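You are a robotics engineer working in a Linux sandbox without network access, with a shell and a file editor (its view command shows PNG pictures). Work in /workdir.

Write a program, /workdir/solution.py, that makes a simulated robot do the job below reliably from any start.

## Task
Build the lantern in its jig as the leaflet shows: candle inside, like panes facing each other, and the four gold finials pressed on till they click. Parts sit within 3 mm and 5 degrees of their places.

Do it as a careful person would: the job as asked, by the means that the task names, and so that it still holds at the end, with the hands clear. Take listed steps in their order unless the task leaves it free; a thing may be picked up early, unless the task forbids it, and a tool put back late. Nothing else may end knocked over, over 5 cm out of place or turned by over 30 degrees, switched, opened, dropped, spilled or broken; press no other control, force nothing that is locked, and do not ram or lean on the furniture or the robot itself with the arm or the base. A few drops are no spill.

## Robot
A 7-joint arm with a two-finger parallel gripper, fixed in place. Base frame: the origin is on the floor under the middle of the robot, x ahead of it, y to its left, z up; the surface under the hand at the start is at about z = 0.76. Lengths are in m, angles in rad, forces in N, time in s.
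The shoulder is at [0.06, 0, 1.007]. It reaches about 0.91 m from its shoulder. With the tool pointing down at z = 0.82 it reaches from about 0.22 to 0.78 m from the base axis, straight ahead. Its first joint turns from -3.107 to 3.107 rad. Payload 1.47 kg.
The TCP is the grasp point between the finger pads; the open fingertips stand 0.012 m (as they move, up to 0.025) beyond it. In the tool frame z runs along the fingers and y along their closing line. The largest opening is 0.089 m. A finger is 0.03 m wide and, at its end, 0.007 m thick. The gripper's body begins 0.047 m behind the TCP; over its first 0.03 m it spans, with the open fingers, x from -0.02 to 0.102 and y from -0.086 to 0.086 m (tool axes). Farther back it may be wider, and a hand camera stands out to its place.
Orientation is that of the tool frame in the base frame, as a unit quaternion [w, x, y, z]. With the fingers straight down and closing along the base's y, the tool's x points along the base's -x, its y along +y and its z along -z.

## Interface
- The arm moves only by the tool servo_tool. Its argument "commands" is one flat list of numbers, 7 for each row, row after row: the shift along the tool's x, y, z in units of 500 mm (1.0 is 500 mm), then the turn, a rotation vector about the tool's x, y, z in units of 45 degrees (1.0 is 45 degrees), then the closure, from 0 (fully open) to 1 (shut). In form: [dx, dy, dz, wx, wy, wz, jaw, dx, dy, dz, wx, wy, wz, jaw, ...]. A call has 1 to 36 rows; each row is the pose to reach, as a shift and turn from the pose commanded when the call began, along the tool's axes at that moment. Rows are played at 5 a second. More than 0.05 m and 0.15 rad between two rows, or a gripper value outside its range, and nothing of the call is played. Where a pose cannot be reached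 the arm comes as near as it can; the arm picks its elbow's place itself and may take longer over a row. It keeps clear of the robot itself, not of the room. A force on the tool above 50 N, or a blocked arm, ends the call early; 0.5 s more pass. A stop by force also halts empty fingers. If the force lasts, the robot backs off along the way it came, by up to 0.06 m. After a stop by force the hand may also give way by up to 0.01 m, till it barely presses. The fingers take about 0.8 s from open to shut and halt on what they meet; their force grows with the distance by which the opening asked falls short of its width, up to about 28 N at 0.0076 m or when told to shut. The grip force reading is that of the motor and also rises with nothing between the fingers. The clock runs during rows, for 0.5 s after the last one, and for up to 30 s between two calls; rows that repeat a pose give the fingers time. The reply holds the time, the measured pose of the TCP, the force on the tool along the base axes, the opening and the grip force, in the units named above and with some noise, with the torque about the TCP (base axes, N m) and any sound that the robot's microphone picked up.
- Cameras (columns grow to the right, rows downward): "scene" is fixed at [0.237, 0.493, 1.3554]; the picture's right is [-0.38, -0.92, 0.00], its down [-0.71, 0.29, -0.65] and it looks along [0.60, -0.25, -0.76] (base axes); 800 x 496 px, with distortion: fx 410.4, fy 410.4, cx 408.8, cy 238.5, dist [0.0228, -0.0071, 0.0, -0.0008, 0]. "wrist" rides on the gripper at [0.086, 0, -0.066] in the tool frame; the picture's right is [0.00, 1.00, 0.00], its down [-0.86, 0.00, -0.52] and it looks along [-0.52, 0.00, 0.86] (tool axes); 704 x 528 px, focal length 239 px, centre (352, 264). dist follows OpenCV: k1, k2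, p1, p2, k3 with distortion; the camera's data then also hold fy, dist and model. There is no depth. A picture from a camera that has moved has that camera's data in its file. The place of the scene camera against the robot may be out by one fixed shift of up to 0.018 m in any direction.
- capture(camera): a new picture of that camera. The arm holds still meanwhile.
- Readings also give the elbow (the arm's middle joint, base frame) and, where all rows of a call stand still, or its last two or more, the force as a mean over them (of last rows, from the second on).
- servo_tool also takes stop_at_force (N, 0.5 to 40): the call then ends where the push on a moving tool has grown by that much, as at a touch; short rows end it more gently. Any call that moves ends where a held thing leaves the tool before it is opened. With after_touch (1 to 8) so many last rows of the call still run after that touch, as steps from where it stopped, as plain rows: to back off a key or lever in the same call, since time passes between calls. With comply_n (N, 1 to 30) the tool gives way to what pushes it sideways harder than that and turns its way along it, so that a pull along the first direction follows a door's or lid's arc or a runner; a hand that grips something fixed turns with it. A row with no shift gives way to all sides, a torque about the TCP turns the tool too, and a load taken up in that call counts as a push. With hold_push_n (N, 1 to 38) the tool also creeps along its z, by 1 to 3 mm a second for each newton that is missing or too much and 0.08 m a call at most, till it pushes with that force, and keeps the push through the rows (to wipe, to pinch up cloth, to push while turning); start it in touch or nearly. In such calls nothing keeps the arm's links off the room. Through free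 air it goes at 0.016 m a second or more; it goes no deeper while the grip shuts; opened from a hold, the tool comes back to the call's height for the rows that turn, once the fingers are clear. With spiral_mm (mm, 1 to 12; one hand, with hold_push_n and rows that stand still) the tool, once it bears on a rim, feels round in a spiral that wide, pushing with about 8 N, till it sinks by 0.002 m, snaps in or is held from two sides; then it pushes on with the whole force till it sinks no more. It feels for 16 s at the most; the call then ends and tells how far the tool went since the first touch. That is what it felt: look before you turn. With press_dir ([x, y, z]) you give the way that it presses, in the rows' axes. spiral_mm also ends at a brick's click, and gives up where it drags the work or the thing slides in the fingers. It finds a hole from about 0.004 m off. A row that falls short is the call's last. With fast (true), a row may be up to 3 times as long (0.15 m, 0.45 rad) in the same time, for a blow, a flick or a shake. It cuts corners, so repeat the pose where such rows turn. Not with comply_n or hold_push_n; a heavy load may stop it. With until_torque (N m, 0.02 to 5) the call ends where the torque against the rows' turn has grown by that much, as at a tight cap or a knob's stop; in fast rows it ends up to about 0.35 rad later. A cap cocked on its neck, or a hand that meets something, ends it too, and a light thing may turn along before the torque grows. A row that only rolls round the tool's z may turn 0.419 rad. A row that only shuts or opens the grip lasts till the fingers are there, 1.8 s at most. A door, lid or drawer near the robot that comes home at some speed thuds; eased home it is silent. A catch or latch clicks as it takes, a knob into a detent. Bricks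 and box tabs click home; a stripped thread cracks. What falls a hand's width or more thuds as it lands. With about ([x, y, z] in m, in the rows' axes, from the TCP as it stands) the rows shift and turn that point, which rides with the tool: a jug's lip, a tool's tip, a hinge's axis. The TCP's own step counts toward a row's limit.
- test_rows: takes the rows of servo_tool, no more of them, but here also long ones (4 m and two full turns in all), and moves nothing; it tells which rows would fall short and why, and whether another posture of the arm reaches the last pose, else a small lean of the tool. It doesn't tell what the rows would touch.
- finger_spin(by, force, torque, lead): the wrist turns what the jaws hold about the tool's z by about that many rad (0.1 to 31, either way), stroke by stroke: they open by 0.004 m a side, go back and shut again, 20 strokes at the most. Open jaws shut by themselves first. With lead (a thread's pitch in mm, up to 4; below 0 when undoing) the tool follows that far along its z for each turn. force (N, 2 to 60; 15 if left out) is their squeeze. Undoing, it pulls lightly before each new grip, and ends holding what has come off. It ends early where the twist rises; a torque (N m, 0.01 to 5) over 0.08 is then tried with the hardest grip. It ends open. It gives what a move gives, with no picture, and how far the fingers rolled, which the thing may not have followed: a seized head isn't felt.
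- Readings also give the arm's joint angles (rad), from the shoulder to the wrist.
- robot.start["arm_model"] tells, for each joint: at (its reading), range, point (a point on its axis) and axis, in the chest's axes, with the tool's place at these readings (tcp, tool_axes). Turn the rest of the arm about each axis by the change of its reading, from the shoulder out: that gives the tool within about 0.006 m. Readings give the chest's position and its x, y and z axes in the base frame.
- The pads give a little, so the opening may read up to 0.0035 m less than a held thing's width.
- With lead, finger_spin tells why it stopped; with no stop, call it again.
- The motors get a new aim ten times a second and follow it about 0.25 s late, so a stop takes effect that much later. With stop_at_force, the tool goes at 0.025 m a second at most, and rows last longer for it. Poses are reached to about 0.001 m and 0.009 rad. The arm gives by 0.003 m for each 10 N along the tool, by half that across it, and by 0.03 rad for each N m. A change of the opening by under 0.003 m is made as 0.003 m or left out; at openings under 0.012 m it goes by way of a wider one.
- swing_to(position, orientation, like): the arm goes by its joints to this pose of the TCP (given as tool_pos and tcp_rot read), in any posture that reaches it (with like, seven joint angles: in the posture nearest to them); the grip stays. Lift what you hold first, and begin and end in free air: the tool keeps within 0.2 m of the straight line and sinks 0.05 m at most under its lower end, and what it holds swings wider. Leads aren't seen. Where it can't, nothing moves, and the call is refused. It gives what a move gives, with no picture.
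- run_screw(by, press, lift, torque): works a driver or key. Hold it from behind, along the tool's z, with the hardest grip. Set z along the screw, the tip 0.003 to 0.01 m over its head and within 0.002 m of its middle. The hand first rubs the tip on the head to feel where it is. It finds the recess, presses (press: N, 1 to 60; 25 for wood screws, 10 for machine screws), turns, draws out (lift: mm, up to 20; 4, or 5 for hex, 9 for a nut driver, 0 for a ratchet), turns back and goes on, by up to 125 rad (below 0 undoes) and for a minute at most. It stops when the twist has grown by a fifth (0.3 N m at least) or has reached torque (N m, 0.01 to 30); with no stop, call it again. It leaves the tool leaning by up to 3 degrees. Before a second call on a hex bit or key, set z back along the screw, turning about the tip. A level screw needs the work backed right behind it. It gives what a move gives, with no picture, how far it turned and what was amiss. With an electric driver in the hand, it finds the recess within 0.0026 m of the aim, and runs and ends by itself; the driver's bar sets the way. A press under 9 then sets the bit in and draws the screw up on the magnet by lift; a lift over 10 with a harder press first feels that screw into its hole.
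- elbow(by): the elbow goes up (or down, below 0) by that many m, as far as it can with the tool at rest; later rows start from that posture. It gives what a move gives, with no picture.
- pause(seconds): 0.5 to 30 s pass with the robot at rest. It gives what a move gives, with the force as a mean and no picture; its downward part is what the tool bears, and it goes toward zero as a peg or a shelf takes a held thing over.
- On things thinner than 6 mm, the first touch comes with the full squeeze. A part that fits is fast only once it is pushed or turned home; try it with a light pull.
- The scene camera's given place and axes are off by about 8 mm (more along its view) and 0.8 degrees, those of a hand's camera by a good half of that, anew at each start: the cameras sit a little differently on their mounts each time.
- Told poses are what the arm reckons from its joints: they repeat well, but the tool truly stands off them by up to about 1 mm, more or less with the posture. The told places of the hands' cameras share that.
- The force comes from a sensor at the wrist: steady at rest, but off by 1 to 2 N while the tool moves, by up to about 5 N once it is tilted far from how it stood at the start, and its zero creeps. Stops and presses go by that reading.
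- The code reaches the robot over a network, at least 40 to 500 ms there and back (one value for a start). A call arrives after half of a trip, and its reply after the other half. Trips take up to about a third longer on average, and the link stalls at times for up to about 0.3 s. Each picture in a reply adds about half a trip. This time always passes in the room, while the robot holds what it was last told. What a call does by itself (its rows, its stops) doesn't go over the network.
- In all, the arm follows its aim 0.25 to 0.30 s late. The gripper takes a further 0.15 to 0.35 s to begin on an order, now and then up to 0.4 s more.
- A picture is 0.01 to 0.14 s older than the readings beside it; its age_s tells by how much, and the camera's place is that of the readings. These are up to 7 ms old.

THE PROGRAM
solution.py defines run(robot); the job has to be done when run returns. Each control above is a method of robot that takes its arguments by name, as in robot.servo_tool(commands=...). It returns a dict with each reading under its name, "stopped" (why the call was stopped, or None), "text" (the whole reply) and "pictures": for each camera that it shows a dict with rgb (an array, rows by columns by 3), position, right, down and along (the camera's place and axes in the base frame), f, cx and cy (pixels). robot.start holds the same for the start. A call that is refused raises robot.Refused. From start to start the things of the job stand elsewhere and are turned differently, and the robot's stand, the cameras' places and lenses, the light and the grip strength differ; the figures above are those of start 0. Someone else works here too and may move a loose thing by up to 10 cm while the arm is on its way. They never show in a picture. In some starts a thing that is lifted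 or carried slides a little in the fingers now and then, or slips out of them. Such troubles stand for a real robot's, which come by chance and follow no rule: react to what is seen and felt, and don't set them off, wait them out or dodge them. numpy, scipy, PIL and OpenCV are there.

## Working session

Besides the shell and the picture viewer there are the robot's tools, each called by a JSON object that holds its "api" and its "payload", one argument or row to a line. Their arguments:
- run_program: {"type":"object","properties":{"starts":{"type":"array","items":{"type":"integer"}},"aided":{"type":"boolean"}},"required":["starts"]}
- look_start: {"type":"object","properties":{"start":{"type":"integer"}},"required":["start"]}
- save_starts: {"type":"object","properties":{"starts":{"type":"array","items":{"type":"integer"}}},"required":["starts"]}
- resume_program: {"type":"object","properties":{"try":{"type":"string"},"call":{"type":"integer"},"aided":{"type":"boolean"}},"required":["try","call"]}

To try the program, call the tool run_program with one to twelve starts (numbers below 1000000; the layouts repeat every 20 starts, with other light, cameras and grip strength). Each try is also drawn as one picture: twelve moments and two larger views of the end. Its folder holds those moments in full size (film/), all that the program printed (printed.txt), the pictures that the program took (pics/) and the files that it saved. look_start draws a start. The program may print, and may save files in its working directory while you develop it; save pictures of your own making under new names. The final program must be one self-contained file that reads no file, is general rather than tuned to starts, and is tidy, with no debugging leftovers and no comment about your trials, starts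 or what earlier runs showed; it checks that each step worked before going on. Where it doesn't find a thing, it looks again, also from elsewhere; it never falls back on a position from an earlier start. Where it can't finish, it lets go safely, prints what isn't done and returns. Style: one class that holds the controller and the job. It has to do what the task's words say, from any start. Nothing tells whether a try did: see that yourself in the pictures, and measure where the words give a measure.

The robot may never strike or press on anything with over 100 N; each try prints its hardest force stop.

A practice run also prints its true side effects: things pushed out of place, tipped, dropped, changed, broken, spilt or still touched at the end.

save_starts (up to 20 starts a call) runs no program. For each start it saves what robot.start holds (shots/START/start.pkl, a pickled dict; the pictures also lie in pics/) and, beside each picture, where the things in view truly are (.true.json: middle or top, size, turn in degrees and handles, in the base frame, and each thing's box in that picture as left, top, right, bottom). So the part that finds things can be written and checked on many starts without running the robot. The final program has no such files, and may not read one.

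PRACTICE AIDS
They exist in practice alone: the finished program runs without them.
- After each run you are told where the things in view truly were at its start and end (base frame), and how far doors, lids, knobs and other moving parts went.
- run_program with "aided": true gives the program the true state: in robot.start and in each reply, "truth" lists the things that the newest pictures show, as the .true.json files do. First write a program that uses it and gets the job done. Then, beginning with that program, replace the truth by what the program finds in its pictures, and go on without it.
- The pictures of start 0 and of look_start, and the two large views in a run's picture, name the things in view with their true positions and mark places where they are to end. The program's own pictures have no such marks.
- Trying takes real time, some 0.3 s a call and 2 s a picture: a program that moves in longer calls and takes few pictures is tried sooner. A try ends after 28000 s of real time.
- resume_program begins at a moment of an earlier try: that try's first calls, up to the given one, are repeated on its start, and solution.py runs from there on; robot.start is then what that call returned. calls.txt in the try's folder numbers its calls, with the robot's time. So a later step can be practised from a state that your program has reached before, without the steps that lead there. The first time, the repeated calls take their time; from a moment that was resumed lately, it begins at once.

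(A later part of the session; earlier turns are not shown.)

{"api": "run_program", "payload": {
  "starts": [64,65],
  "aided": true
}}

```text
start 64: the program ran to its end; ended at 2601 s after 1652 calls; force stops 0; side effects: ln candle on the floor; picture: runs/020_start64/film.png
truly, at the start (base frame, m): battery candle middle [0.395, 0.245, 0.832], turned -90.0 degrees; grooved post middle [0.435, 0.435, 0.866], turned -90.0 degrees; grooved post middle [0.435, 0.365, 0.866], turned -90.0 degrees; grooved post middle [0.51, 0.435, 0.866], turned -90.0 degrees; grooved post middle [0.51, 0.365, 0.866], turned -90.0 degrees; pink lantern pane middle [0.55, -0.105, 0.848], turned -90.0 degrees; blue lantern pane middle [0.55, -0.225, 0.848], turned -90.0 degrees; blue lantern pane middle [0.49, -0.105, 0.848], turned -90.0 degrees; pink lantern pane middle [0.49, -0.225, 0.848], turned -90.0 degrees; lantern top frame middle [0.515, 0.245, 0.83], turned -90.0 degrees; gilt finial middle [0.42, -0.07, 0.818], turned -90.0 degrees; gilt finial middle [0.42, -0.132, 0.818], turned -90.0 degrees; gilt finial middle [0.42, -0.194, 0.818], turned -90.0 degrees; gilt finial middle [0.42, -0.256, 0.818], turned -90.0 degrees; lantern foot middle [0.47, 0.07, 0.811], turned -90.0 degrees; lantern work board middle [0.47, 0.07, 0.792], turned -90.0 degrees
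truly, at the end (base frame, m): battery candle middle [-0.004, 0.526, 0.032], turned -2.0 degrees; grooved post middle [0.518, 0.021, 0.874], turned -90.0 degrees; grooved post middle [0.518, 0.118, 0.874], turned 91.0 degrees; grooved post middle [0.421, 0.021, 0.874], turned -90.0 degrees; grooved post middle [0.422, 0.117, 0.874], turned -89.0 degrees; pink lantern pane middle [0.517, 0.07, 0.87], turned -90.0 degrees; blue lantern pane middle [0.501, -0.311, 0.801], turned 105.0 degrees; blue lantern pane middle [0.469, 0.117, 0.87], turned 1.0 degrees; pink lantern pane middle [0.547, -0.024, 0.814], turned -69.0 degrees; lantern top frame middle [0.47, 0.069, 0.944], turned -90.0 degrees; gilt finial middle [0.469, -0.02, 0.809], turned 160.0 degrees; gilt finial middle [0.518, 0.118, 0.941], turned -88.0 degrees; gilt finial middle [0.518, 0.021, 0.941], turned -90.0 degrees; gilt finial middle [0.448, 0.047, 0.94], turned -80.0 degrees; lantern foot middle [0.47, 0.069, 0.811], turned -90.0 degrees; lantern work board middle [0.47, 0.07, 0.792], turned -90.0 degrees
truly, parts that move: drying box door turns from 0 (shut) to 110 (open) degrees: 0 at the start, 0 to 0 on the way, -0 at the end; drying box knob turns from -35 (shut) to 35 (open) degrees: -35 at the start, -35 to -35 on the way, -35 at the end
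Trying again: the candle is not in the fingers.
Trying again: the arm fell short.
Trying again: the arm fell short.
Trying again: the arm fell short.
Trying again: the arm fell short.
Trying again: the arm fell short.
Trying again: the post is not in the fingers.
Trying again: the arm fell short.
Trying again: the post is not in the fingers.
Trying again: the pink pane is not in the fingers.
Trying again: the blue pane is not in the fingers.
Trying again: the blue pane is not in the fingers.
Trying again: the fingers met something on their way round the blue pane.
Trying again: the fingers met something on their way round the blue pane.
Trying again: the fingers met something on their way round the blue pane.
Trying again: the fingers met something on their way round the blue pane.
Trying again: the top frame is not in the fingers.
Trying again: the finial is not in the fingers.
Trying again: the finial is not in the fingers.
calls 1652 t 2600.6 real 2381

start 65: the program ran to its end; ended at 1039 s after 583 calls; force stops 0; side effects: none; picture: runs/020_start65/film.png
truly, at the start (base frame, m): battery candle middle [0.445, 0.145, 0.832], turned -90.0 degrees; grooved post middle [0.485, 0.335, 0.866], turned -90.0 degrees; grooved post middle [0.485, 0.265, 0.866], turned -90.0 degrees; grooved post middle [0.56, 0.335, 0.866], turned -90.0 degrees; grooved post middle [0.56, 0.265, 0.866], turned -90.0 degrees; pink lantern pane middle [0.6, -0.205, 0.848], turned -90.0 degrees; blue lantern pane middle [0.6, -0.325, 0.848], turned -90.0 degrees; blue lantern pane middle [0.54, -0.205, 0.848], turned -90.0 degrees; pink lantern pane middle [0.54, -0.325, 0.848], turned -90.0 degrees; lantern top frame middle [0.565, 0.145, 0.83], turned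 -90.0 degrees; gilt finial middle [0.47, -0.17, 0.818], turned -90.0 degrees; gilt finial middle [0.47, -0.232, 0.818], turned -90.0 degrees; gilt finial middle [0.47, -0.294, 0.818], turned -90.0 degrees; gilt finial middle [0.47, -0.356, 0.818], turned -90.0 degrees; lantern foot middle [0.52, -0.03, 0.811], turned -90.0 degrees; lantern work board middle [0.52, -0.03, 0.792], turned -90.0 degrees
truly, at the end (base frame, m): battery candle middle [0.561, -0.152, 0.818], turned 63.0 degrees; grooved post middle [0.568, -0.078, 0.874], turned -89.0 degrees; grooved post middle [0.568, 0.018, 0.874], turned 0.0 degrees; grooved post middle [0.472, -0.078, 0.874], turned -90.0 degrees; grooved post middle [0.472, 0.018, 0.874], turned 0.0 degrees; pink lantern pane middle [0.472, -0.029, 0.87], turned 90.0 degrees; blue lantern pane middle [0.52, -0.078, 0.87], turned 0.0 degrees; blue lantern pane middle [0.52, 0.018, 0.87], turned 0.0 degrees; pink lantern pane middle [0.568, -0.029, 0.87], turned 90.0 degrees; lantern top frame middle [0.529, -0.005, 0.957], turned -90.0 degrees; gilt finial middle [0.47, -0.17, 0.818], turned -90.0 degrees; gilt finial middle [0.47, -0.232, 0.818], turned -90.0 degrees; gilt finial middle [0.47, -0.294, 0.818], turned -90.0 degrees; gilt finial middle [0.47, -0.356, 0.818], turned -90.0 degrees; drying box door middle [0.851, -0.276, 0.887], turned to 0.0 degrees (shut 0.0, open 110.0); leaflet middle [0.98, -0.315, 1.133], turned -90.0 degrees
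truly, parts that move: drying box door turns from 0 (shut) to 110 (open) degrees: 0 at the start, 0 to 0 on the way, 0 at the end; drying box knob turns from -35 (shut) to 35 (open) degrees: -35 at the start, -35 to -35 on the way, -35 at the end
Trying again: the candle is not in the fingers.
Trying again: the post is not in the fingers.
Trying again: the post is not in the fingers.
Trying again: the pink pane is not in the fingers.
Trying again: the blue pane is not in the fingers.
Trying again: the top frame is not in the fingers.
Trying again: the arm fell short.
Trying again: the arm fell short.
Trying again: the arm fell short.
Trying again: the arm fell short.
Trying again: the arm fell short.
stop the top frame went wrong again and again
calls 583 t 1039.3 real 991
```

```bash
cd /workdir && ls && wc -l part_*.py && cat part_a.py
```

```text
__pycache__
aided1.py
aided2.py
cal005.npy
col.pkl
colors.py
dev1.py
ds.pkl
ds011.pkl
ds3.pkl
ds3.py
jig.txt
lg.py
lib0.py
mk.sh
mkcol.py
mkds.py
mkds2.py
mkds3.py
mkres.py
mont.py
part_a.py
part_a_old.py
part_a_v1.py
part_a_v2.py
part_a_v3.py
part_a_v4.py
part_b.py
part_b_v1.py
part_b_v2.py
part_b_v3.py
part_b_v4.py
part_dev.py
part_drop.py
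part_main.py
part_res.py
pics
rp.py
runs
shots
sol.py
solution.py
start0
t1.py
t10.py
t11.py
t12.py
t13.py
t14.py
t15.py
t16.py
t17.py
t2.py
t20.py
t21.py
t22.py
t23.py
t3.py
t4.py
t5.py
t6.py
t7.py
t8.py
t9.py
truth.py
v
   650 part_a.py
   336 part_a_old.py
   506 part_a_v1.py
   533 part_a_v2.py
   565 part_a_v3.py
   569 part_a_v4.py
   568 part_b.py
   379 part_b_v1.py
   433 part_b_v2.py
   466 part_b_v3.py
   462 part_b_v4.py
    79 part_dev.py
    36 part_drop.py
     1 part_main.py
    37 part_res.py
  5620 total
"""Builds the papered lantern: candle, posts, panes, top frame and finials, in the leaflet's order.

The hand camera is first calibrated on the lantern's foot. Every part is then found by its colour, measured by
fitting its outline, measured again in the fingers, lined up over its place and lowered by touch.
"""
from collections import Counter
from dataclasses import dataclass, replace
from functools import lru_cache
from types import SimpleNamespace

import cv2
import numpy as np
from scipy.ndimage import gaussian_filter1d
from scipy.optimize import least_squares
from scipy.spatial.transform import Rotation

MM = 0.001
DEG = np.pi / 180
QUARTER = np.pi / 2


# ---------------------------------------------------------------------------------------------- geometry

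def pose(position=(0, 0, 0), turn=(0, 0, 0)):
    """A 4 x 4 pose from a position and a rotation vector."""
    matrix = np.eye(4)
    matrix[:3, :3] = Rotation.from_rotvec(turn).as_matrix()
    matrix[:3, 3] = position
    return matrix


def upright(position, yaw):
    return pose(position, (0, 0, yaw))


def shifted(matrix, by):
    return pose(by) @ matrix


def raised(matrix, by):
    return shifted(matrix, (0, 0, by))


def at_height(matrix, z):
    return raised(matrix, z - matrix[2, 3])


def inverse(matrix):
    return np.linalg.inv(matrix)


def carry(matrix, points):
    return np.asarray(points) @ matrix[:3, :3].T + matrix[:3, 3]


def rotvec(matrix):
    return Rotation.from_matrix(matrix[:3, :3]).as_rotvec()


def heading(matrix):
    return np.arctan2(matrix[1, 0], matrix[0, 0])


def tilt(matrix):
    return np.arccos(np.clip(matrix[2, 2], -1, 1))


def apart(first, second):
    return np.linalg.norm(first[:3, 3] - second[:3, 3])


def unit(vectors):
    return vectors / np.maximum(np.linalg.norm(vectors, axis=-1, keepdims=True), 1e-12)


def grid(*axes):
    return np.stack(np.meshgrid(*axes, indexing="ij"), -1).reshape(-1, len(axes))


def box(x, y, z):
    """The corners of a box with these half widths in x and y and this span in z, all in mm."""
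    return grid((-x, x), (-y, y), z) * MM


def lathe(*profile):
    """Points on a round body given as (radius, height) pairs in mm."""
    angle = np.arange(32) * np.pi / 16
    return np.array([(r * np.cos(a), r * np.sin(a), z) for r, z in profile for a in angle]) * MM


def square_rim(centre, half, count, hole=False):
    """Points on a level square's edges with their normals, which point away from the material."""
    along = np.linspace(-1, 1, count + 2)[1:-1]
    side = np.array([(half, u * half, 0, 1, 0, 0) for u in along])
    turns = [pose(turn=(0, 0, k * QUARTER)) for k in range(4)]
    points = np.vstack([carry(turn, side[:, :3]) for turn in turns])
    normals = np.vstack([carry(turn, side[:, 3:]) for turn in turns])
    return np.hstack([(points + centre) * MM, -normals if hole else normals])


def round_hole(centre, radius, count):
    normals = np.array([(np.cos(a), np.sin(a), 0) for a in np.arange(count) * 2 * np.pi / count])
    return np.hstack([(radius * normals + centre) * MM, -normals])


# ---------------------------------------------------------------------------------------------- the kit
# A part's origin is the middle of the face that it stands on; the foot's is the middle of its top. The fingers
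# close along a part's y.

CORNERS = np.array([(48, 48, 0), (48, -48, 0), (-48, 48, 0), (-48, -48, 0)])
FOOT_RIM = np.vstack([square_rim((0, 0, 0), 65, 16)] + [square_rim(c, 5.5, 3, hole=True) for c in CORNERS])
FRAME_RIM = np.vstack([square_rim((0, 0, 8), 65, 16)] + [round_hole(c + (0, 0, 8), 5.7, 12) for c in CORNERS])
WAX = lathe((19, 0), (19, 45), (18, 46))
FLAME = lathe((1.5, 47), (2.9, 51.3), (3.2, 52.8), (2.7, 56), (0.6, 63.5))
SHAFT = box(8, 8, (0, 100))
PIN = lathe((5, 100), (5, 107), (3, 116), (1.6, 118))
TENON = box(5, 5, (-13, 0))
SHEET = box(43, 1.5, (0, 96))
HANDLE = box(45, 7, (8, 44))
CAP = lathe((8.2, 1.5), (9, 2.5), (9, 14.5), (8.3, 17.2), (6.4, 19.5), (3.4, 21), (0.5, 21.5))
BOARD_LEVEL, TABLE_LEVEL = -22 * MM, -62 * MM


@dataclass(eq=False)
class Shape:
    """One kind of part: how it looks and how it is handled."""
    name: str
    colour: str                 # the colour of its body
    solids: list                # convex pieces that together hold the part: the body, then what stands on it
    outlines: tuple = ()        # (colour, convex piece) pairs whose outline shows in pictures
    rim: np.ndarray = None      # level edges of a white plate
    probes: np.ndarray = None   # points that show the body's colour from every side
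    turns: int = 4              # in how many turns about the upright it fits its place
    rest: float = 0.0           # the level at which it waits, from the foot's top
    grip: float = 0.0           # the height of the TCP over its origin
    hold: tuple = ()            # the heights between which it can be held when it has fallen
    width: float = 0.0          # its width between the fingers
    entry: float = 0.0          # how far above its place it begins to engage
    leeway: float = 0.0         # how high it may stand and still be in
    hover: float = 12 * MM      # the gap under it while it is lined up
    skirt: float = -1.0         # the height up to which shade or a holder spoils its outline

    @property
    def middle(self):
        """The middle of its body."""
        return (self.solids[0].min(0) + self.solids[0].max(0)) / 2

    @property
    def hang(self):
        """How far it reaches below the TCP."""
        return self.grip - min(solid[:, 2].min() for solid in self.solids)


ROUND = 12
BENCH = Shape("board and table", "", [box(125, 400, (-62, -22)), box(1000, 1000, (-200, -62))])
FOOT = Shape("foot", "white", [box(73, 73, (-22, -6)), box(65, 65, (-22, 0))], rim=FOOT_RIM)
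CANDLE = Shape("candle", "cream", [WAX, FLAME], [("cream", WAX), ("gold", FLAME)],
               probes=grid((-11, 11), (-11, 11), (24, 44)) * MM, turns=ROUND, rest=BOARD_LEVEL, grip=36 * MM,
               hold=(15 * MM, 44 * MM), width=38 * MM, entry=6 * MM, leeway=3.5 * MM, skirt=5 * MM)
POST = Shape("post", "teal", [SHAFT, PIN, TENON], [("teal", SHAFT)],
             probes=grid((-4, 4), (-4, 4), (5, 35, 65, 90)) * MM,
             rest=-8 * MM, grip=86 * MM, hold=(50 * MM, 98 * MM), width=16 * MM, entry=13 * MM, leeway=6 * MM)
PINK, BLUE = (Shape(colour + " pane", colour, [SHEET], [(colour, SHEET)],
                    probes=grid((-39, -13, 13, 39), (0,), (32, 52, 72, 90)) * MM, turns=2,
                    rest=BOARD_LEVEL, grip=80 * MM, hold=(60 * MM, 95 * MM), width=3 * MM, entry=100 * MM,
                    leeway=80 * MM, hover=35 * MM, skirt=40 * MM)
              for colour in ("pink", "blue"))
PANES = PINK, BLUE
FRAME = Shape("top frame", "white", [box(65, 65, (0, 8)), HANDLE], rim=FRAME_RIM, turns=2,
              rest=-14 * MM, grip=39 * MM, hold=(28 * MM, 43 * MM), width=14 * MM, entry=18 * MM, leeway=4.5 * MM)
FINIAL = Shape("finial", "gold", [CAP], [("gold", CAP)], probes=grid((-4, 4), (-4, 4), (9, 16)) * MM, turns=ROUND,
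               rest=-14 * MM, grip=30 * MM, hold=(3 * MM, 16 * MM), width=18 * MM, entry=10 * MM, leeway=5 * MM)

# The leaflet's steps: each part with its place on the foot, whose x points away from the robot.
STEPS = ([(CANDLE, upright((0, 0, -6 * MM), 0))]
         + [(POST, upright(corner * MM, 0)) for corner in CORNERS]
         + [(PINK, upright((48 * MM, 0, 0), QUARTER)), (BLUE, upright((0, 48 * MM, 0), 0)),
            (BLUE, upright((0, -48 * MM, 0), 0)), (PINK, upright((-48 * MM, 0, 0), QUARTER))]
         + [(FRAME, upright((0, 0, 100 * MM), QUARTER))]
         + [(FINIAL, upright((corner + (0, 0, 108)) * MM, 0)) for corner in CORNERS])

# Colours as spans of log(red / green), log(blue / green) and brightness, all against the foot's white.
COLOURS = {
    "white": ((-0.08, 0.08), (-0.12, 0.1), (0.4, 1.6)),
    "teal": ((-3.0, -0.27), (-0.25, 0.3), (0.05, 0.8)),
    "gold": ((-0.05, 0.7), (-4.0, -0.58), (0.08, 1.5)),
    "cream": ((-0.06, 0.125), (-0.55, -0.1), (0.22, 1.5)),
    "pink": ((0.04, 0.8), (-0.035, 0.22), (0.15, 1.5)),
    "blue": ((-0.5, 0.0), (0.06, 0.7), (0.15, 1.5)),
}
BOARD_COLOUR = np.array((0.544, 0.445, 0.369))


# ---------------------------------------------------------------------------------------------- the robot

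MOUNT = pose((0.0864, 0, -0.0657), (0, -31.12 * DEG, 0)) @ pose(turn=(0, 0, QUARTER))
FULL_OPENING = 0.0887
SHOULDER = np.array([0.06, 0, 1.007])
FULL_STRETCH = 0.63


def hand(position, yaw, lean=0.0):
    """A tool pose with the fingers down, the camera toward yaw and the fingers leant toward the camera's side."""
    return upright(position, yaw) @ pose(turn=(0, -lean, 0)) @ pose(turn=(np.pi, 0, 0))


def bearing(tool):
    """A tool pose's yaw, told by the fingers' closing line so that it holds at any lean."""
    return np.arctan2(tool[0, 1], -tool[1, 1])


def backed_off(tool, by):
    return tool @ pose((0, 0, -by))


def told_pose(reading):
    w, x, y, z = reading["tcp_rot"]
    return pose(reading["tool_pos"], Rotation.from_quat((x, y, z, w)).as_rotvec())


def quaternion(tool):
    return np.roll(Rotation.from_matrix(tool[:3, :3]).as_quat(), 1).tolist()


def stretch(tool):
    """How far the wrist has to be from the shoulder for this tool pose."""
    offset = carry(tool, (0, 0, -0.247)) - SHOULDER
    along = offset @ tool[:3, 2]
    return np.hypot(np.linalg.norm(np.cross(offset, tool[:3, 2])) - 0.076, along)


def straight_path(start, goal, step):
    """Poses on the way to the goal; the turn about the upright never passes through the wrist's limit."""
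    swing = bearing(goal) - bearing(start)
    lean = rotvec(inverse(start) @ upright((0, 0, 0), -swing) @ goal)
    shift = goal[:3, 3] - start[:3, 3]
    count = int(max(np.linalg.norm(shift) / step, (abs(swing) + np.linalg.norm(lean)) / 0.13)) + 1
    path = []
    for share in np.arange(1, count + 1) / count:
        path.append(upright((0, 0, 0), share * swing) @ start @ pose(turn=share * lean))
        path[-1][:3, 3] = start[:3, 3] + share * shift
    return path


@lru_cache
def hand_points(opening):
    """Points that fill the fingers, their links, the gripper's body and its camera, in the tool frame."""
    half, tip = opening / 2 / MM, finger_reach(opening) / MM
    blocks = (((-15, 15), (half, half + 12), (-12, tip)), ((-17, 17), (half, half + 24), (-26, -12)),
              ((-17, 17), (half, half + 44), (-47, -35)), ((-20, 110), (0, 55), (-77, -47)),
              ((-75, 110), (0, 55), (-130, -77)))
    side = np.vstack([grid(np.linspace(*x, 12), np.linspace(*y, 5), np.linspace(*z, 4)) for x, y, z in blocks]) * MM
    return np.vstack([side, side * (1, -1, 1)])


def clearance(points, parts):
    """The least distance from these points to the boxes round the parts."""
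    gaps = [1.0]
    for part in parts:
        local = carry(inverse(part.pose), points)
        for solid in part.shape.solids:
            outside = np.maximum(np.maximum(solid.min(0) - local, local - solid.max(0)), 0)
            gaps.append(np.linalg.norm(outside, axis=1).min())
    return min(gaps)


def finger_reach(opening):
    """How far the fingertips stand beyond the TCP."""
    return np.interp(opening, (0, 0.018, 0.044, 0.07, FULL_OPENING), (0.0255, 0.0253, 0.0232, 0.018, 0.012))


def finger_solids(opening):
    """Convex pieces round both fingers and their links, in the tool frame."""
    tip, half = finger_reach(opening), opening / 2
    rings = ((0.009, tip), (0.015, tip - 0.03), (0.022, tip - 0.048), (0.045, tip - 0.062), (0.045, -0.06))
    pieces = []
    for side in (-1, 1):
        levels = [grid((-0.017, 0.017), (side * half, side * (half + thick)), (z,)) for thick, z in rings]
        pieces += [np.vstack(pair) for pair in zip(levels, levels[1:])]
    return pieces


# ---------------------------------------------------------------------------------------------- pictures

def make_picture(data, correction, opening, white):
    told = np.eye(4)
    told[:3, :3] = Rotation.from_matrix(np.column_stack([data["right"], data["down"], data["along"]])).as_matrix()
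    told[:3, 3] = data["position"]
    return SimpleNamespace(
        rgb=cv2.GaussianBlur(data["rgb"].astype(np.float32), (0, 0), 0.6), told=told, camera=told @ correction,
        tool=told @ inverse(MOUNT), f=data["f"], centre=np.array([data["cx"], data["cy"]]) - 0.5,
        opening=opening, white=white, tints={})


def project(picture, points, camera=None):
    camera = picture.camera if camera is None else camera
    local = (points - camera[:3, 3]) @ camera[:3, :3]
    return picture.f * local[..., :2] / np.maximum(local[..., 2:], 0.01) + picture.centre


def read(image, pixels):
    """Bilinear values of an image at these pixels; beyond its border they are zero."""
    flat = pixels.reshape(-1, 2).astype(np.float32)
    rows = -(-len(flat) // 1024)
    values = cv2.remap(image, np.resize(flat, (rows, 1024, 2)), None, cv2.INTER_LINEAR)
    return values.reshape(rows * 1024, -1)[:len(flat)].reshape(pixels.shape[:-1] + image.shape[2:])


def tint(picture, colour):
    """How well each pixel matches one of the kit's colours, from 0 to 1."""
    if colour not in picture.tints:
        rgb = (cv2.GaussianBlur(picture.rgb, (0, 0), 0.6) + 2) / picture.white
        measures = np.log(rgb[..., 0] / rgb[..., 1]), np.log(rgb[..., 2] / rgb[..., 1]), rgb.mean(2)
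        match = 1.0
        for measure, (low, high) in zip(measures, COLOURS[colour]):
            match = match * np.clip(np.minimum(measure - low, high - measure) / 0.06 + 0.5, 0, 1)
        picture.tints[colour] = match.astype(np.float32)
    return picture.tints[colour]


def paint(mask, picture, solid, value):
    """Fills the pixels of the mask that a convex solid (base frame) covers in the picture."""
    corners = np.round(16 * np.clip(project(picture, solid), -2000, 2000)).astype(np.int32)
    cv2.fillConvexPoly(mask, cv2.convexHull(corners), value, shift=4)


def clear_view(picture, solids=(), margin=3):
    """A mask of the pixels that neither the gripper nor these convex solids (base frame) cover."""
< truncated lines 412-441 >
...= placed @ steps[best]
            if best == 0:
                break
    return placed


def outline(picture, placed, solid):
    """Points of a convex solid that lie on its outline in the picture, with the outline's outward normals."""
    pixels = project(picture, carry(placed, solid))
    order = cv2.convexHull(pixels.astype(np.float32), returnPoints=False).ravel()
    points, normals, run = [], [], 0.0
    for a, b in zip(order, np.roll(order, -1)):
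        edge = pixels[b] - pixels[a]
        length = np.linalg.norm(edge)
        run += length
        if run < 2 or length < 0.3:
            continue
        run, count = 0.0, int(np.clip(length / 2, 1, 14))
        normal = np.array([edge[1], -edge[0]]) / length
        normal *= np.sign(normal @ (pixels[a] - pixels.mean(0)))
        points += [solid[a] + (solid[b] - solid[a]) * (k + 1) / (count + 1) for k in range(count)]
        normals += [normal] * count
    return np.reshape(points, (-1, 3)), np.reshape(normals, (-1, 2))


def rim_normals(picture, placed, rim):
    points, outward = rim[:, :3], rim[:, 3:]
    pixels = project(picture, carry(placed, points))
    along = project(picture, carry(placed, points + 0.1 * MM * np.cross(outward, (0, 0, 1)))) - pixels
    across = project(picture, carry(placed, points + 0.1 * MM * outward)) - pixels
    normals = unit(along[:, ::-1] * (1, -1))
    return normals * np.sign((normals * across).sum(1, keepdims=True))


def find_edges(picture, pixels, normals, colour, reach):
    """Searches along each normal for where the colour (or, with none, the brightness) ends."""
    offsets = np.arange(-reach - 2, reach + 2.01, 0.25)
    line = pixels[:, None] + offsets[:, None] * normals[:, None]
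    beside = (normals[:, ::-1] * (0.7, -0.7))[:, None]
    profile = sum(read(picture.rgb, line + k * beside) for k in (-1, 0, 1)) / 3
    slope = 4 * gaussian_filter1d(profile, 2.5, axis=1, order=1)
    if colour is None:
        steepness = score = -slope.mean(2)
        least = 6.0
    else:
        match = read(tint(picture, colour), line)
        steepness = np.sqrt((slope ** 2).mean(2))
        score = np.sqrt(steepness) * (np.roll(match, 7, 1) - np.roll(match, -7, 1))
        least = 0.55
    peaks = (steepness >= np.roll(steepness, 1, 1)) & (steepness > np.roll(steepness, -1, 1))
    score = score * peaks * (np.abs(offsets) <= reach)
    best = np.argmax(score / (1 + 0.5 * (offsets / reach) ** 2), 1).clip(1, len(offsets) - 2)
    rows = np.arange(len(best))
    before, top, after = (steepness[rows, best + k] for k in (-1, 0, 1))
    offset = offsets[best] + 0.125 * np.clip((before - after) / np.minimum(before - 2 * top + after, -1e-6), -2, 2)
    return pixels + offset[:, None] * normals, score[rows, best] > least


def match_edges(picture, mask, shape, placed, reach):
    """Pairs a shape's visible edge points with edges in the picture; also tells how many were looked for."""
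    groups = [(colour,) + outline(picture, placed, solid) for colour, solid in shape.outlines]
    if shape.rim is not None:
        groups.append((None, shape.rim[:, :3], rim_normals(picture, placed, shape.rim)))
    pairs, sought = [], 0
    for colour, points, normals in groups:
        pixels = project(picture, carry(placed, points))
        seen = (read(mask, pixels) > 0.5) & (points[:, 2] > shape.skirt)
        if seen.any():
            edges, found = find_edges(picture, pixels[seen], normals[seen], colour, reach)
            pairs.append(np.hstack([points[seen], edges, normals[seen]])[found])
            sought += seen.sum()
    return np.vstack(pairs) if pairs else np.zeros((0, 7)), sought


def edge_errors(picture, pairs, placed, camera=None):
    return ((project(picture, carry(placed, pairs[:, :3]), camera) - pairs[:, 3:5]) * pairs[:, 5:]).sum(1)


def soften(errors, scale):
    """Turns errors into ones whose squares grow only slowly for outliers."""
    return np.sign(errors) * scale * np.sqrt(np.log1p((errors / scale) ** 2))


def fit_shape(views, shape, guess, spread, axes=None, reaches=(8, 4, 2)):
    """Fits a shape's pose to (picture, mask) views.

    spread gives the expected error of the guess: three shifts and three turns, along and about the axes (the
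    guess's own, if none are given). The result also tells what share of the visible outline was matched.
    """
    axes = guess if axes is None else axes
    spread, local = np.asarray(spread, float), inverse(axes) @ guess
    free = np.flatnonzero(spread)

    def place(values):
        change = np.zeros(6)
        change[free] = values[:-1] * spread[free]
        return axes @ pose(change[:3], change[3:]) @ local

    def errors(values):
        placed = place(values)
        return np.concatenate([edge_errors(view[0], pairs, placed) + 0.3 * values[-1]
                               for view, (pairs, _) in zip(views, matches)])

    values = np.zeros(len(free) + 1)
    for reach in reaches:
        matches = [match_edges(picture, mask, shape, place(values), reach) for picture, mask in views]
        values = least_squares(lambda v: np.r_[soften(errors(v), max(0.5, reach / 3)) / 0.5, v], values,
                               method="lm", max_nfev=100).x
    matched = int((np.abs(errors(values)) < 1).sum())
    sought = sum(count for _, count in matches)
    return SimpleNamespace(pose=place(values), matched=matched, share=matched / max(sought, 1))


def best_fit(fits):
    return max(fits, key=lambda fit: fit.matched)


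def fit_camera(pictures, foot):
    """The hand camera's offset from its told place and the foot's pose, from many pictures of the foot."""
    spread = np.array([8 * MM] * 3 + [1 * DEG] * 3 + [20 * MM] * 3 + [5 * DEG, 0.4])

    def unpack(values):
        v = values * spread
        return pose(v[:3], v[3:6]), foot @ upright(v[6:9], v[9]), v[10]

    def errors(values):
        correction, placed, bias = unpack(values)
        return np.concatenate([edge_errors(picture, pairs, placed, picture.told @ correction) + bias
                               for picture, (pairs, _) in zip(pictures, matches)])

    values = np.zeros(len(spread))
    masks = [clear_view(picture, margin=10) for picture in pictures]
    for reach in (36, 26, 18, 10, 6, 3, 2, 2):
        correction, placed, _ = unpack(values)
        for picture in pictures:
            picture.camera = picture.told @ correction
        matches = [match_edges(picture, mask, FOOT, placed, reach) for picture, mask in zip(pictures, masks)]
        values = least_squares(lambda v: np.r_[soften(errors(v), max(0.4, reach / 4)) / 0.4, v], values,
                               method="lm", max_nfev=200).x
    correction, placed, _ = unpack(values)
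    share = (np.abs(errors(values)) < 1).sum() / max(sum(count for _, count in matches), 1)
    return correction, placed, share


def measure_white(pictures, foot):
    """The foot's colour; where the pictures are too bright to show it, it is reckoned from the board's."""
    def median(points):
        colours = [read(picture.rgb, project(picture, carry(foot, points))) for picture in pictures]
        return np.median(np.vstack(colours), 0)

    white = median(grid((-0.035, 0.035), np.linspace(-0.035, 0.035, 9), (0,)))
    board = median(grid(np.linspace(-0.08, 0.08, 17), (-0.095, 0.095), (BOARD_LEVEL,)))
    return white if white.max() < 245 else board / BOARD_COLOUR


def find_plate(picture, z, bore):
    """The likeliest pose of a white plate with four corner holes and a middle hole of radius bore, and its score."""
    xs, ys = np.arange(0.1, 0.9, 2 * MM), np.arange(-0.7, 0.7, 2 * MM)
    plan = read(picture.rgb.mean(2), project(picture, grid(xs, ys, (z,)))).reshape(len(xs), len(ys))
    span = np.arange(-52, 53) * 2.0
    best = 0.0, np.eye(4)
    for yaw in np.arange(-45, 45, 3) * DEG:
        local = np.abs(carry(upright((0, 0, 0), -yaw), grid(span, span, (0,)))[:, :2]).reshape(len(span), -1, 2)
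        white = (local.max(2) < 65) & (np.abs(local - 48).max(2) > 5.5) & (np.linalg.norm(local, axis=2) >= bore)
        weights = (local.max(2) < 72) / (local.max(2) < 72).sum()
        pattern = white - (weights * white).sum()
        pattern /= np.sqrt((weights * pattern ** 2).sum())
        variance = cv2.filter2D(plan ** 2, -1, weights) - cv2.filter2D(plan, -1, weights) ** 2
        scores = cv2.filter2D(plan, -1, weights * pattern) / np.sqrt(np.maximum(variance, 100))
        row, column = np.unravel_index(scores.argmax(), scores.shape)
        if scores[row, column] > best[0]:
            best = scores[row, column], upright((xs[row], ys[column], z), yaw)
    return best


def along_handle(pictures, frame):
    """The frame's pose, turned so that its x runs along the handle, which shows white across the middle hole."""
    def contrast(placed):
        hole = carry(placed, lathe(*[(radius, 8) for radius in range(6, 30, 3)]))
        total = 0.0
        for picture in pictures:
            pixels = project(picture, hole)
            hidden = 1 - read(clear_view(picture, [carry(placed, HANDLE)], margin=0), pixels)
            total += np.cov(hidden, read(picture.rgb.mean(2), pixels))[0, 1]
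        return total

    return max((frame, frame @ upright((0, 0, 0), QUARTER)), key=contrast)


def colour_peaks(views, shape, foot):
    """Poses on and round the board at which a waiting part of this shape would show its colour best."""
    places = grid(np.arange(-0.225, 0.226, 3 * MM), np.arange(-0.5, 0.501, 3 * MM), (shape.rest,))
    places = carry(foot, places[np.abs(places[:, :2]).max(1) > 0.075])
    matches = [tint(picture, shape.colour) * mask for picture, mask in views]
    matches = [match - cv2.blur(match, (121, 121)) for match in matches]
    peaks = []
    for yaw in heading(foot) + np.array((0, QUARTER) if shape.turns == 2 else (0,)):
        probes = carry(upright((0, 0, 0), yaw), shape.probes)
        scores = [np.mean([read(match, project(picture, places + probe)) for probe in probes], 0)
                  for (picture, _), match in zip(views, matches)]
        scores = np.sort(scores, 0)[-3:].mean(0)
        for _ in range(8):
            best = scores.argmax()
            if scores[best] < 0.3:
                break
            peaks.append(upright(places[best], yaw))
            scores[np.linalg.norm(places - places[best], axis=1) < 0.03] = 0
    return peaks


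def standing_spread(shape, shift):
    """The spread for fitting a part that stands upright at a known level."""
    return shift, shift, 0, 0, 0, 0 if shape.turns == ROUND else shift / 0.06


def fit_standing(views, shape, guess):
    """Fits the outline of a part that stands upright at the guess, or near it where its colour shows."""
    guesses = [guess] if shape is FRAME else [guess, climb(views, shape, guess, (8 * MM, 8 * MM, 0, 0, 0, 0))]
    return best_fit(fit_shape(views, shape, start, standing_spread(shape, 5 * MM)) for start in guesses)


def find_parts(views, shape, foot):
    """Poses of the parts of this shape that stand waiting, the surest first."""
    pictures = [picture for picture, _ in views]
    if shape is FRAME:
        plates = [find_plate(picture, foot[2, 3] + shape.rest + 8 * MM, 31) for picture in pictures]
        guesses = [raised(plate, -8 * MM) for score, plate in plates if score > 0.5 and apart(plate, foot) > 0.1]
    else:
        guesses = colour_peaks(views, shape, foot)
    found = []
    for fit in sorted((fit_standing(views, shape, guess) for guess in guesses), key=lambda fit: -fit.share):
        if fit.share > 0.4 and all(apart(fit.pose, other) > 0.03 for other in found):
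            found.append(along_handle(pictures, fit.pose) if shape is FRAME else fit.pose)
    return found


def colour_spots(views, shape, foot):
    """The places, on, over and round the board, at which the views agree best on this shape's colour."""
    places = carry(foot, grid(np.arange(-170, 280, 6), np.arange(-540, 541, 6), np.arange(-56, 130, 8)) * MM)
    shown = seen = 0
    for picture, mask in views:
        match, pixels = tint(picture, shape.colour) * mask, project(picture, places)
        shown += read(cv2.GaussianBlur(match, (0, 0), 2) - cv2.blur(match, (121, 121)), pixels)
        seen += read(mask, pixels)
    scores, spots = shown / (seen + 1), []
    while len(spots) < 3 and scores.max() > 0.3:
        near = np.linalg.norm(places - places[scores.argmax()], axis=1) < 0.08
        spots.append(places[near & (scores > 0.85 * scores.max())].mean(0))
        scores[near] = 0
    return spots


def breed_pose(views, shape, spot):
    """A rough pose of a body near this spot, any way up: random poses are kept and varied by the colour they meet."""
    random, count = np.random.default_rng(0), 2000
    corners = shape.solids[0] - shape.middle
    probes = np.vstack([scale * corners[::len(corners) // 24 + 1] for scale in (0.6, 0.9)])
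    evidence = [cv2.GaussianBlur((tint(picture, shape.colour) - 0.4) * mask, (0, 0), 2) for picture, mask in views]
    turns, places = Rotation.random(count, random_state=0), spot + random.normal(0, 0.015, (count, 3))
    for noise in 0.85 ** np.arange(20):
        points = places[:, None] + probes @ turns.as_matrix().transpose(0, 2, 1)
        scores = sum(read(image, project(view[0], points)).mean(1) for view, image in zip(views, evidence))
        kept = np.resize(np.argsort(-scores)[:count // 10], count)
        turns = Rotation.from_rotvec(random.normal(0, 0.25 * noise, (count, 3))) * turns[kept]
        places = places[kept] + random.normal(0, 0.008 * noise, (count, 3))
    return pose(places[0], turns[0].as_rotvec()) @ pose(-shape.middle)


def fit_fallen(views, shape, spot):
    """Fits a part that lies any way up near this spot, trying each turn in which its body looks much the same."""
    rough, middle = breed_pose(views, shape, spot), shape.middle
    size = np.ptp(shape.solids[0], axis=0)
    fits = []
    for turn in Rotation.create_group("O"):
        if np.all(np.abs(np.abs(turn.apply(size)) - size) < 0.25 * size):
            guess = rough @ pose(middle, turn.as_rotvec()) @ pose(-middle)
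            if all(guess[:3, 2] @ fit.pose[:3, 2] < 0.7 for fit in fits):
                guess = climb(views, shape, guess, (3 * MM,) * 3 + (6 * DEG,) * 3, middle)
                fits.append(fit_shape(views, shape, guess, (3 * MM,) * 3 + (6 * DEG,) * 3, guess @ pose(middle)))
    return best_fit(fits)


def settle_pose(views, shape, placed):
    """A fitted pose as it is best handled: upright if it nearly is, and with a round part's y level."""
    if shape is FRAME:
        placed = along_handle([picture for picture, _ in views], placed)
    if shape in PANES and tilt(placed) > QUARTER:
        placed = placed @ pose(2 * shape.middle, (np.pi, 0, 0))
    if tilt(placed) < (20 if shape.turns == ROUND else 2) * DEG:
        return upright(carry(placed, shape.middle) - shape.middle, heading(placed))
    if shape.turns == ROUND:
        return placed @ upright((0, 0, 0), np.arctan2(placed[2, 1], placed[2, 0]))
    return placed
```

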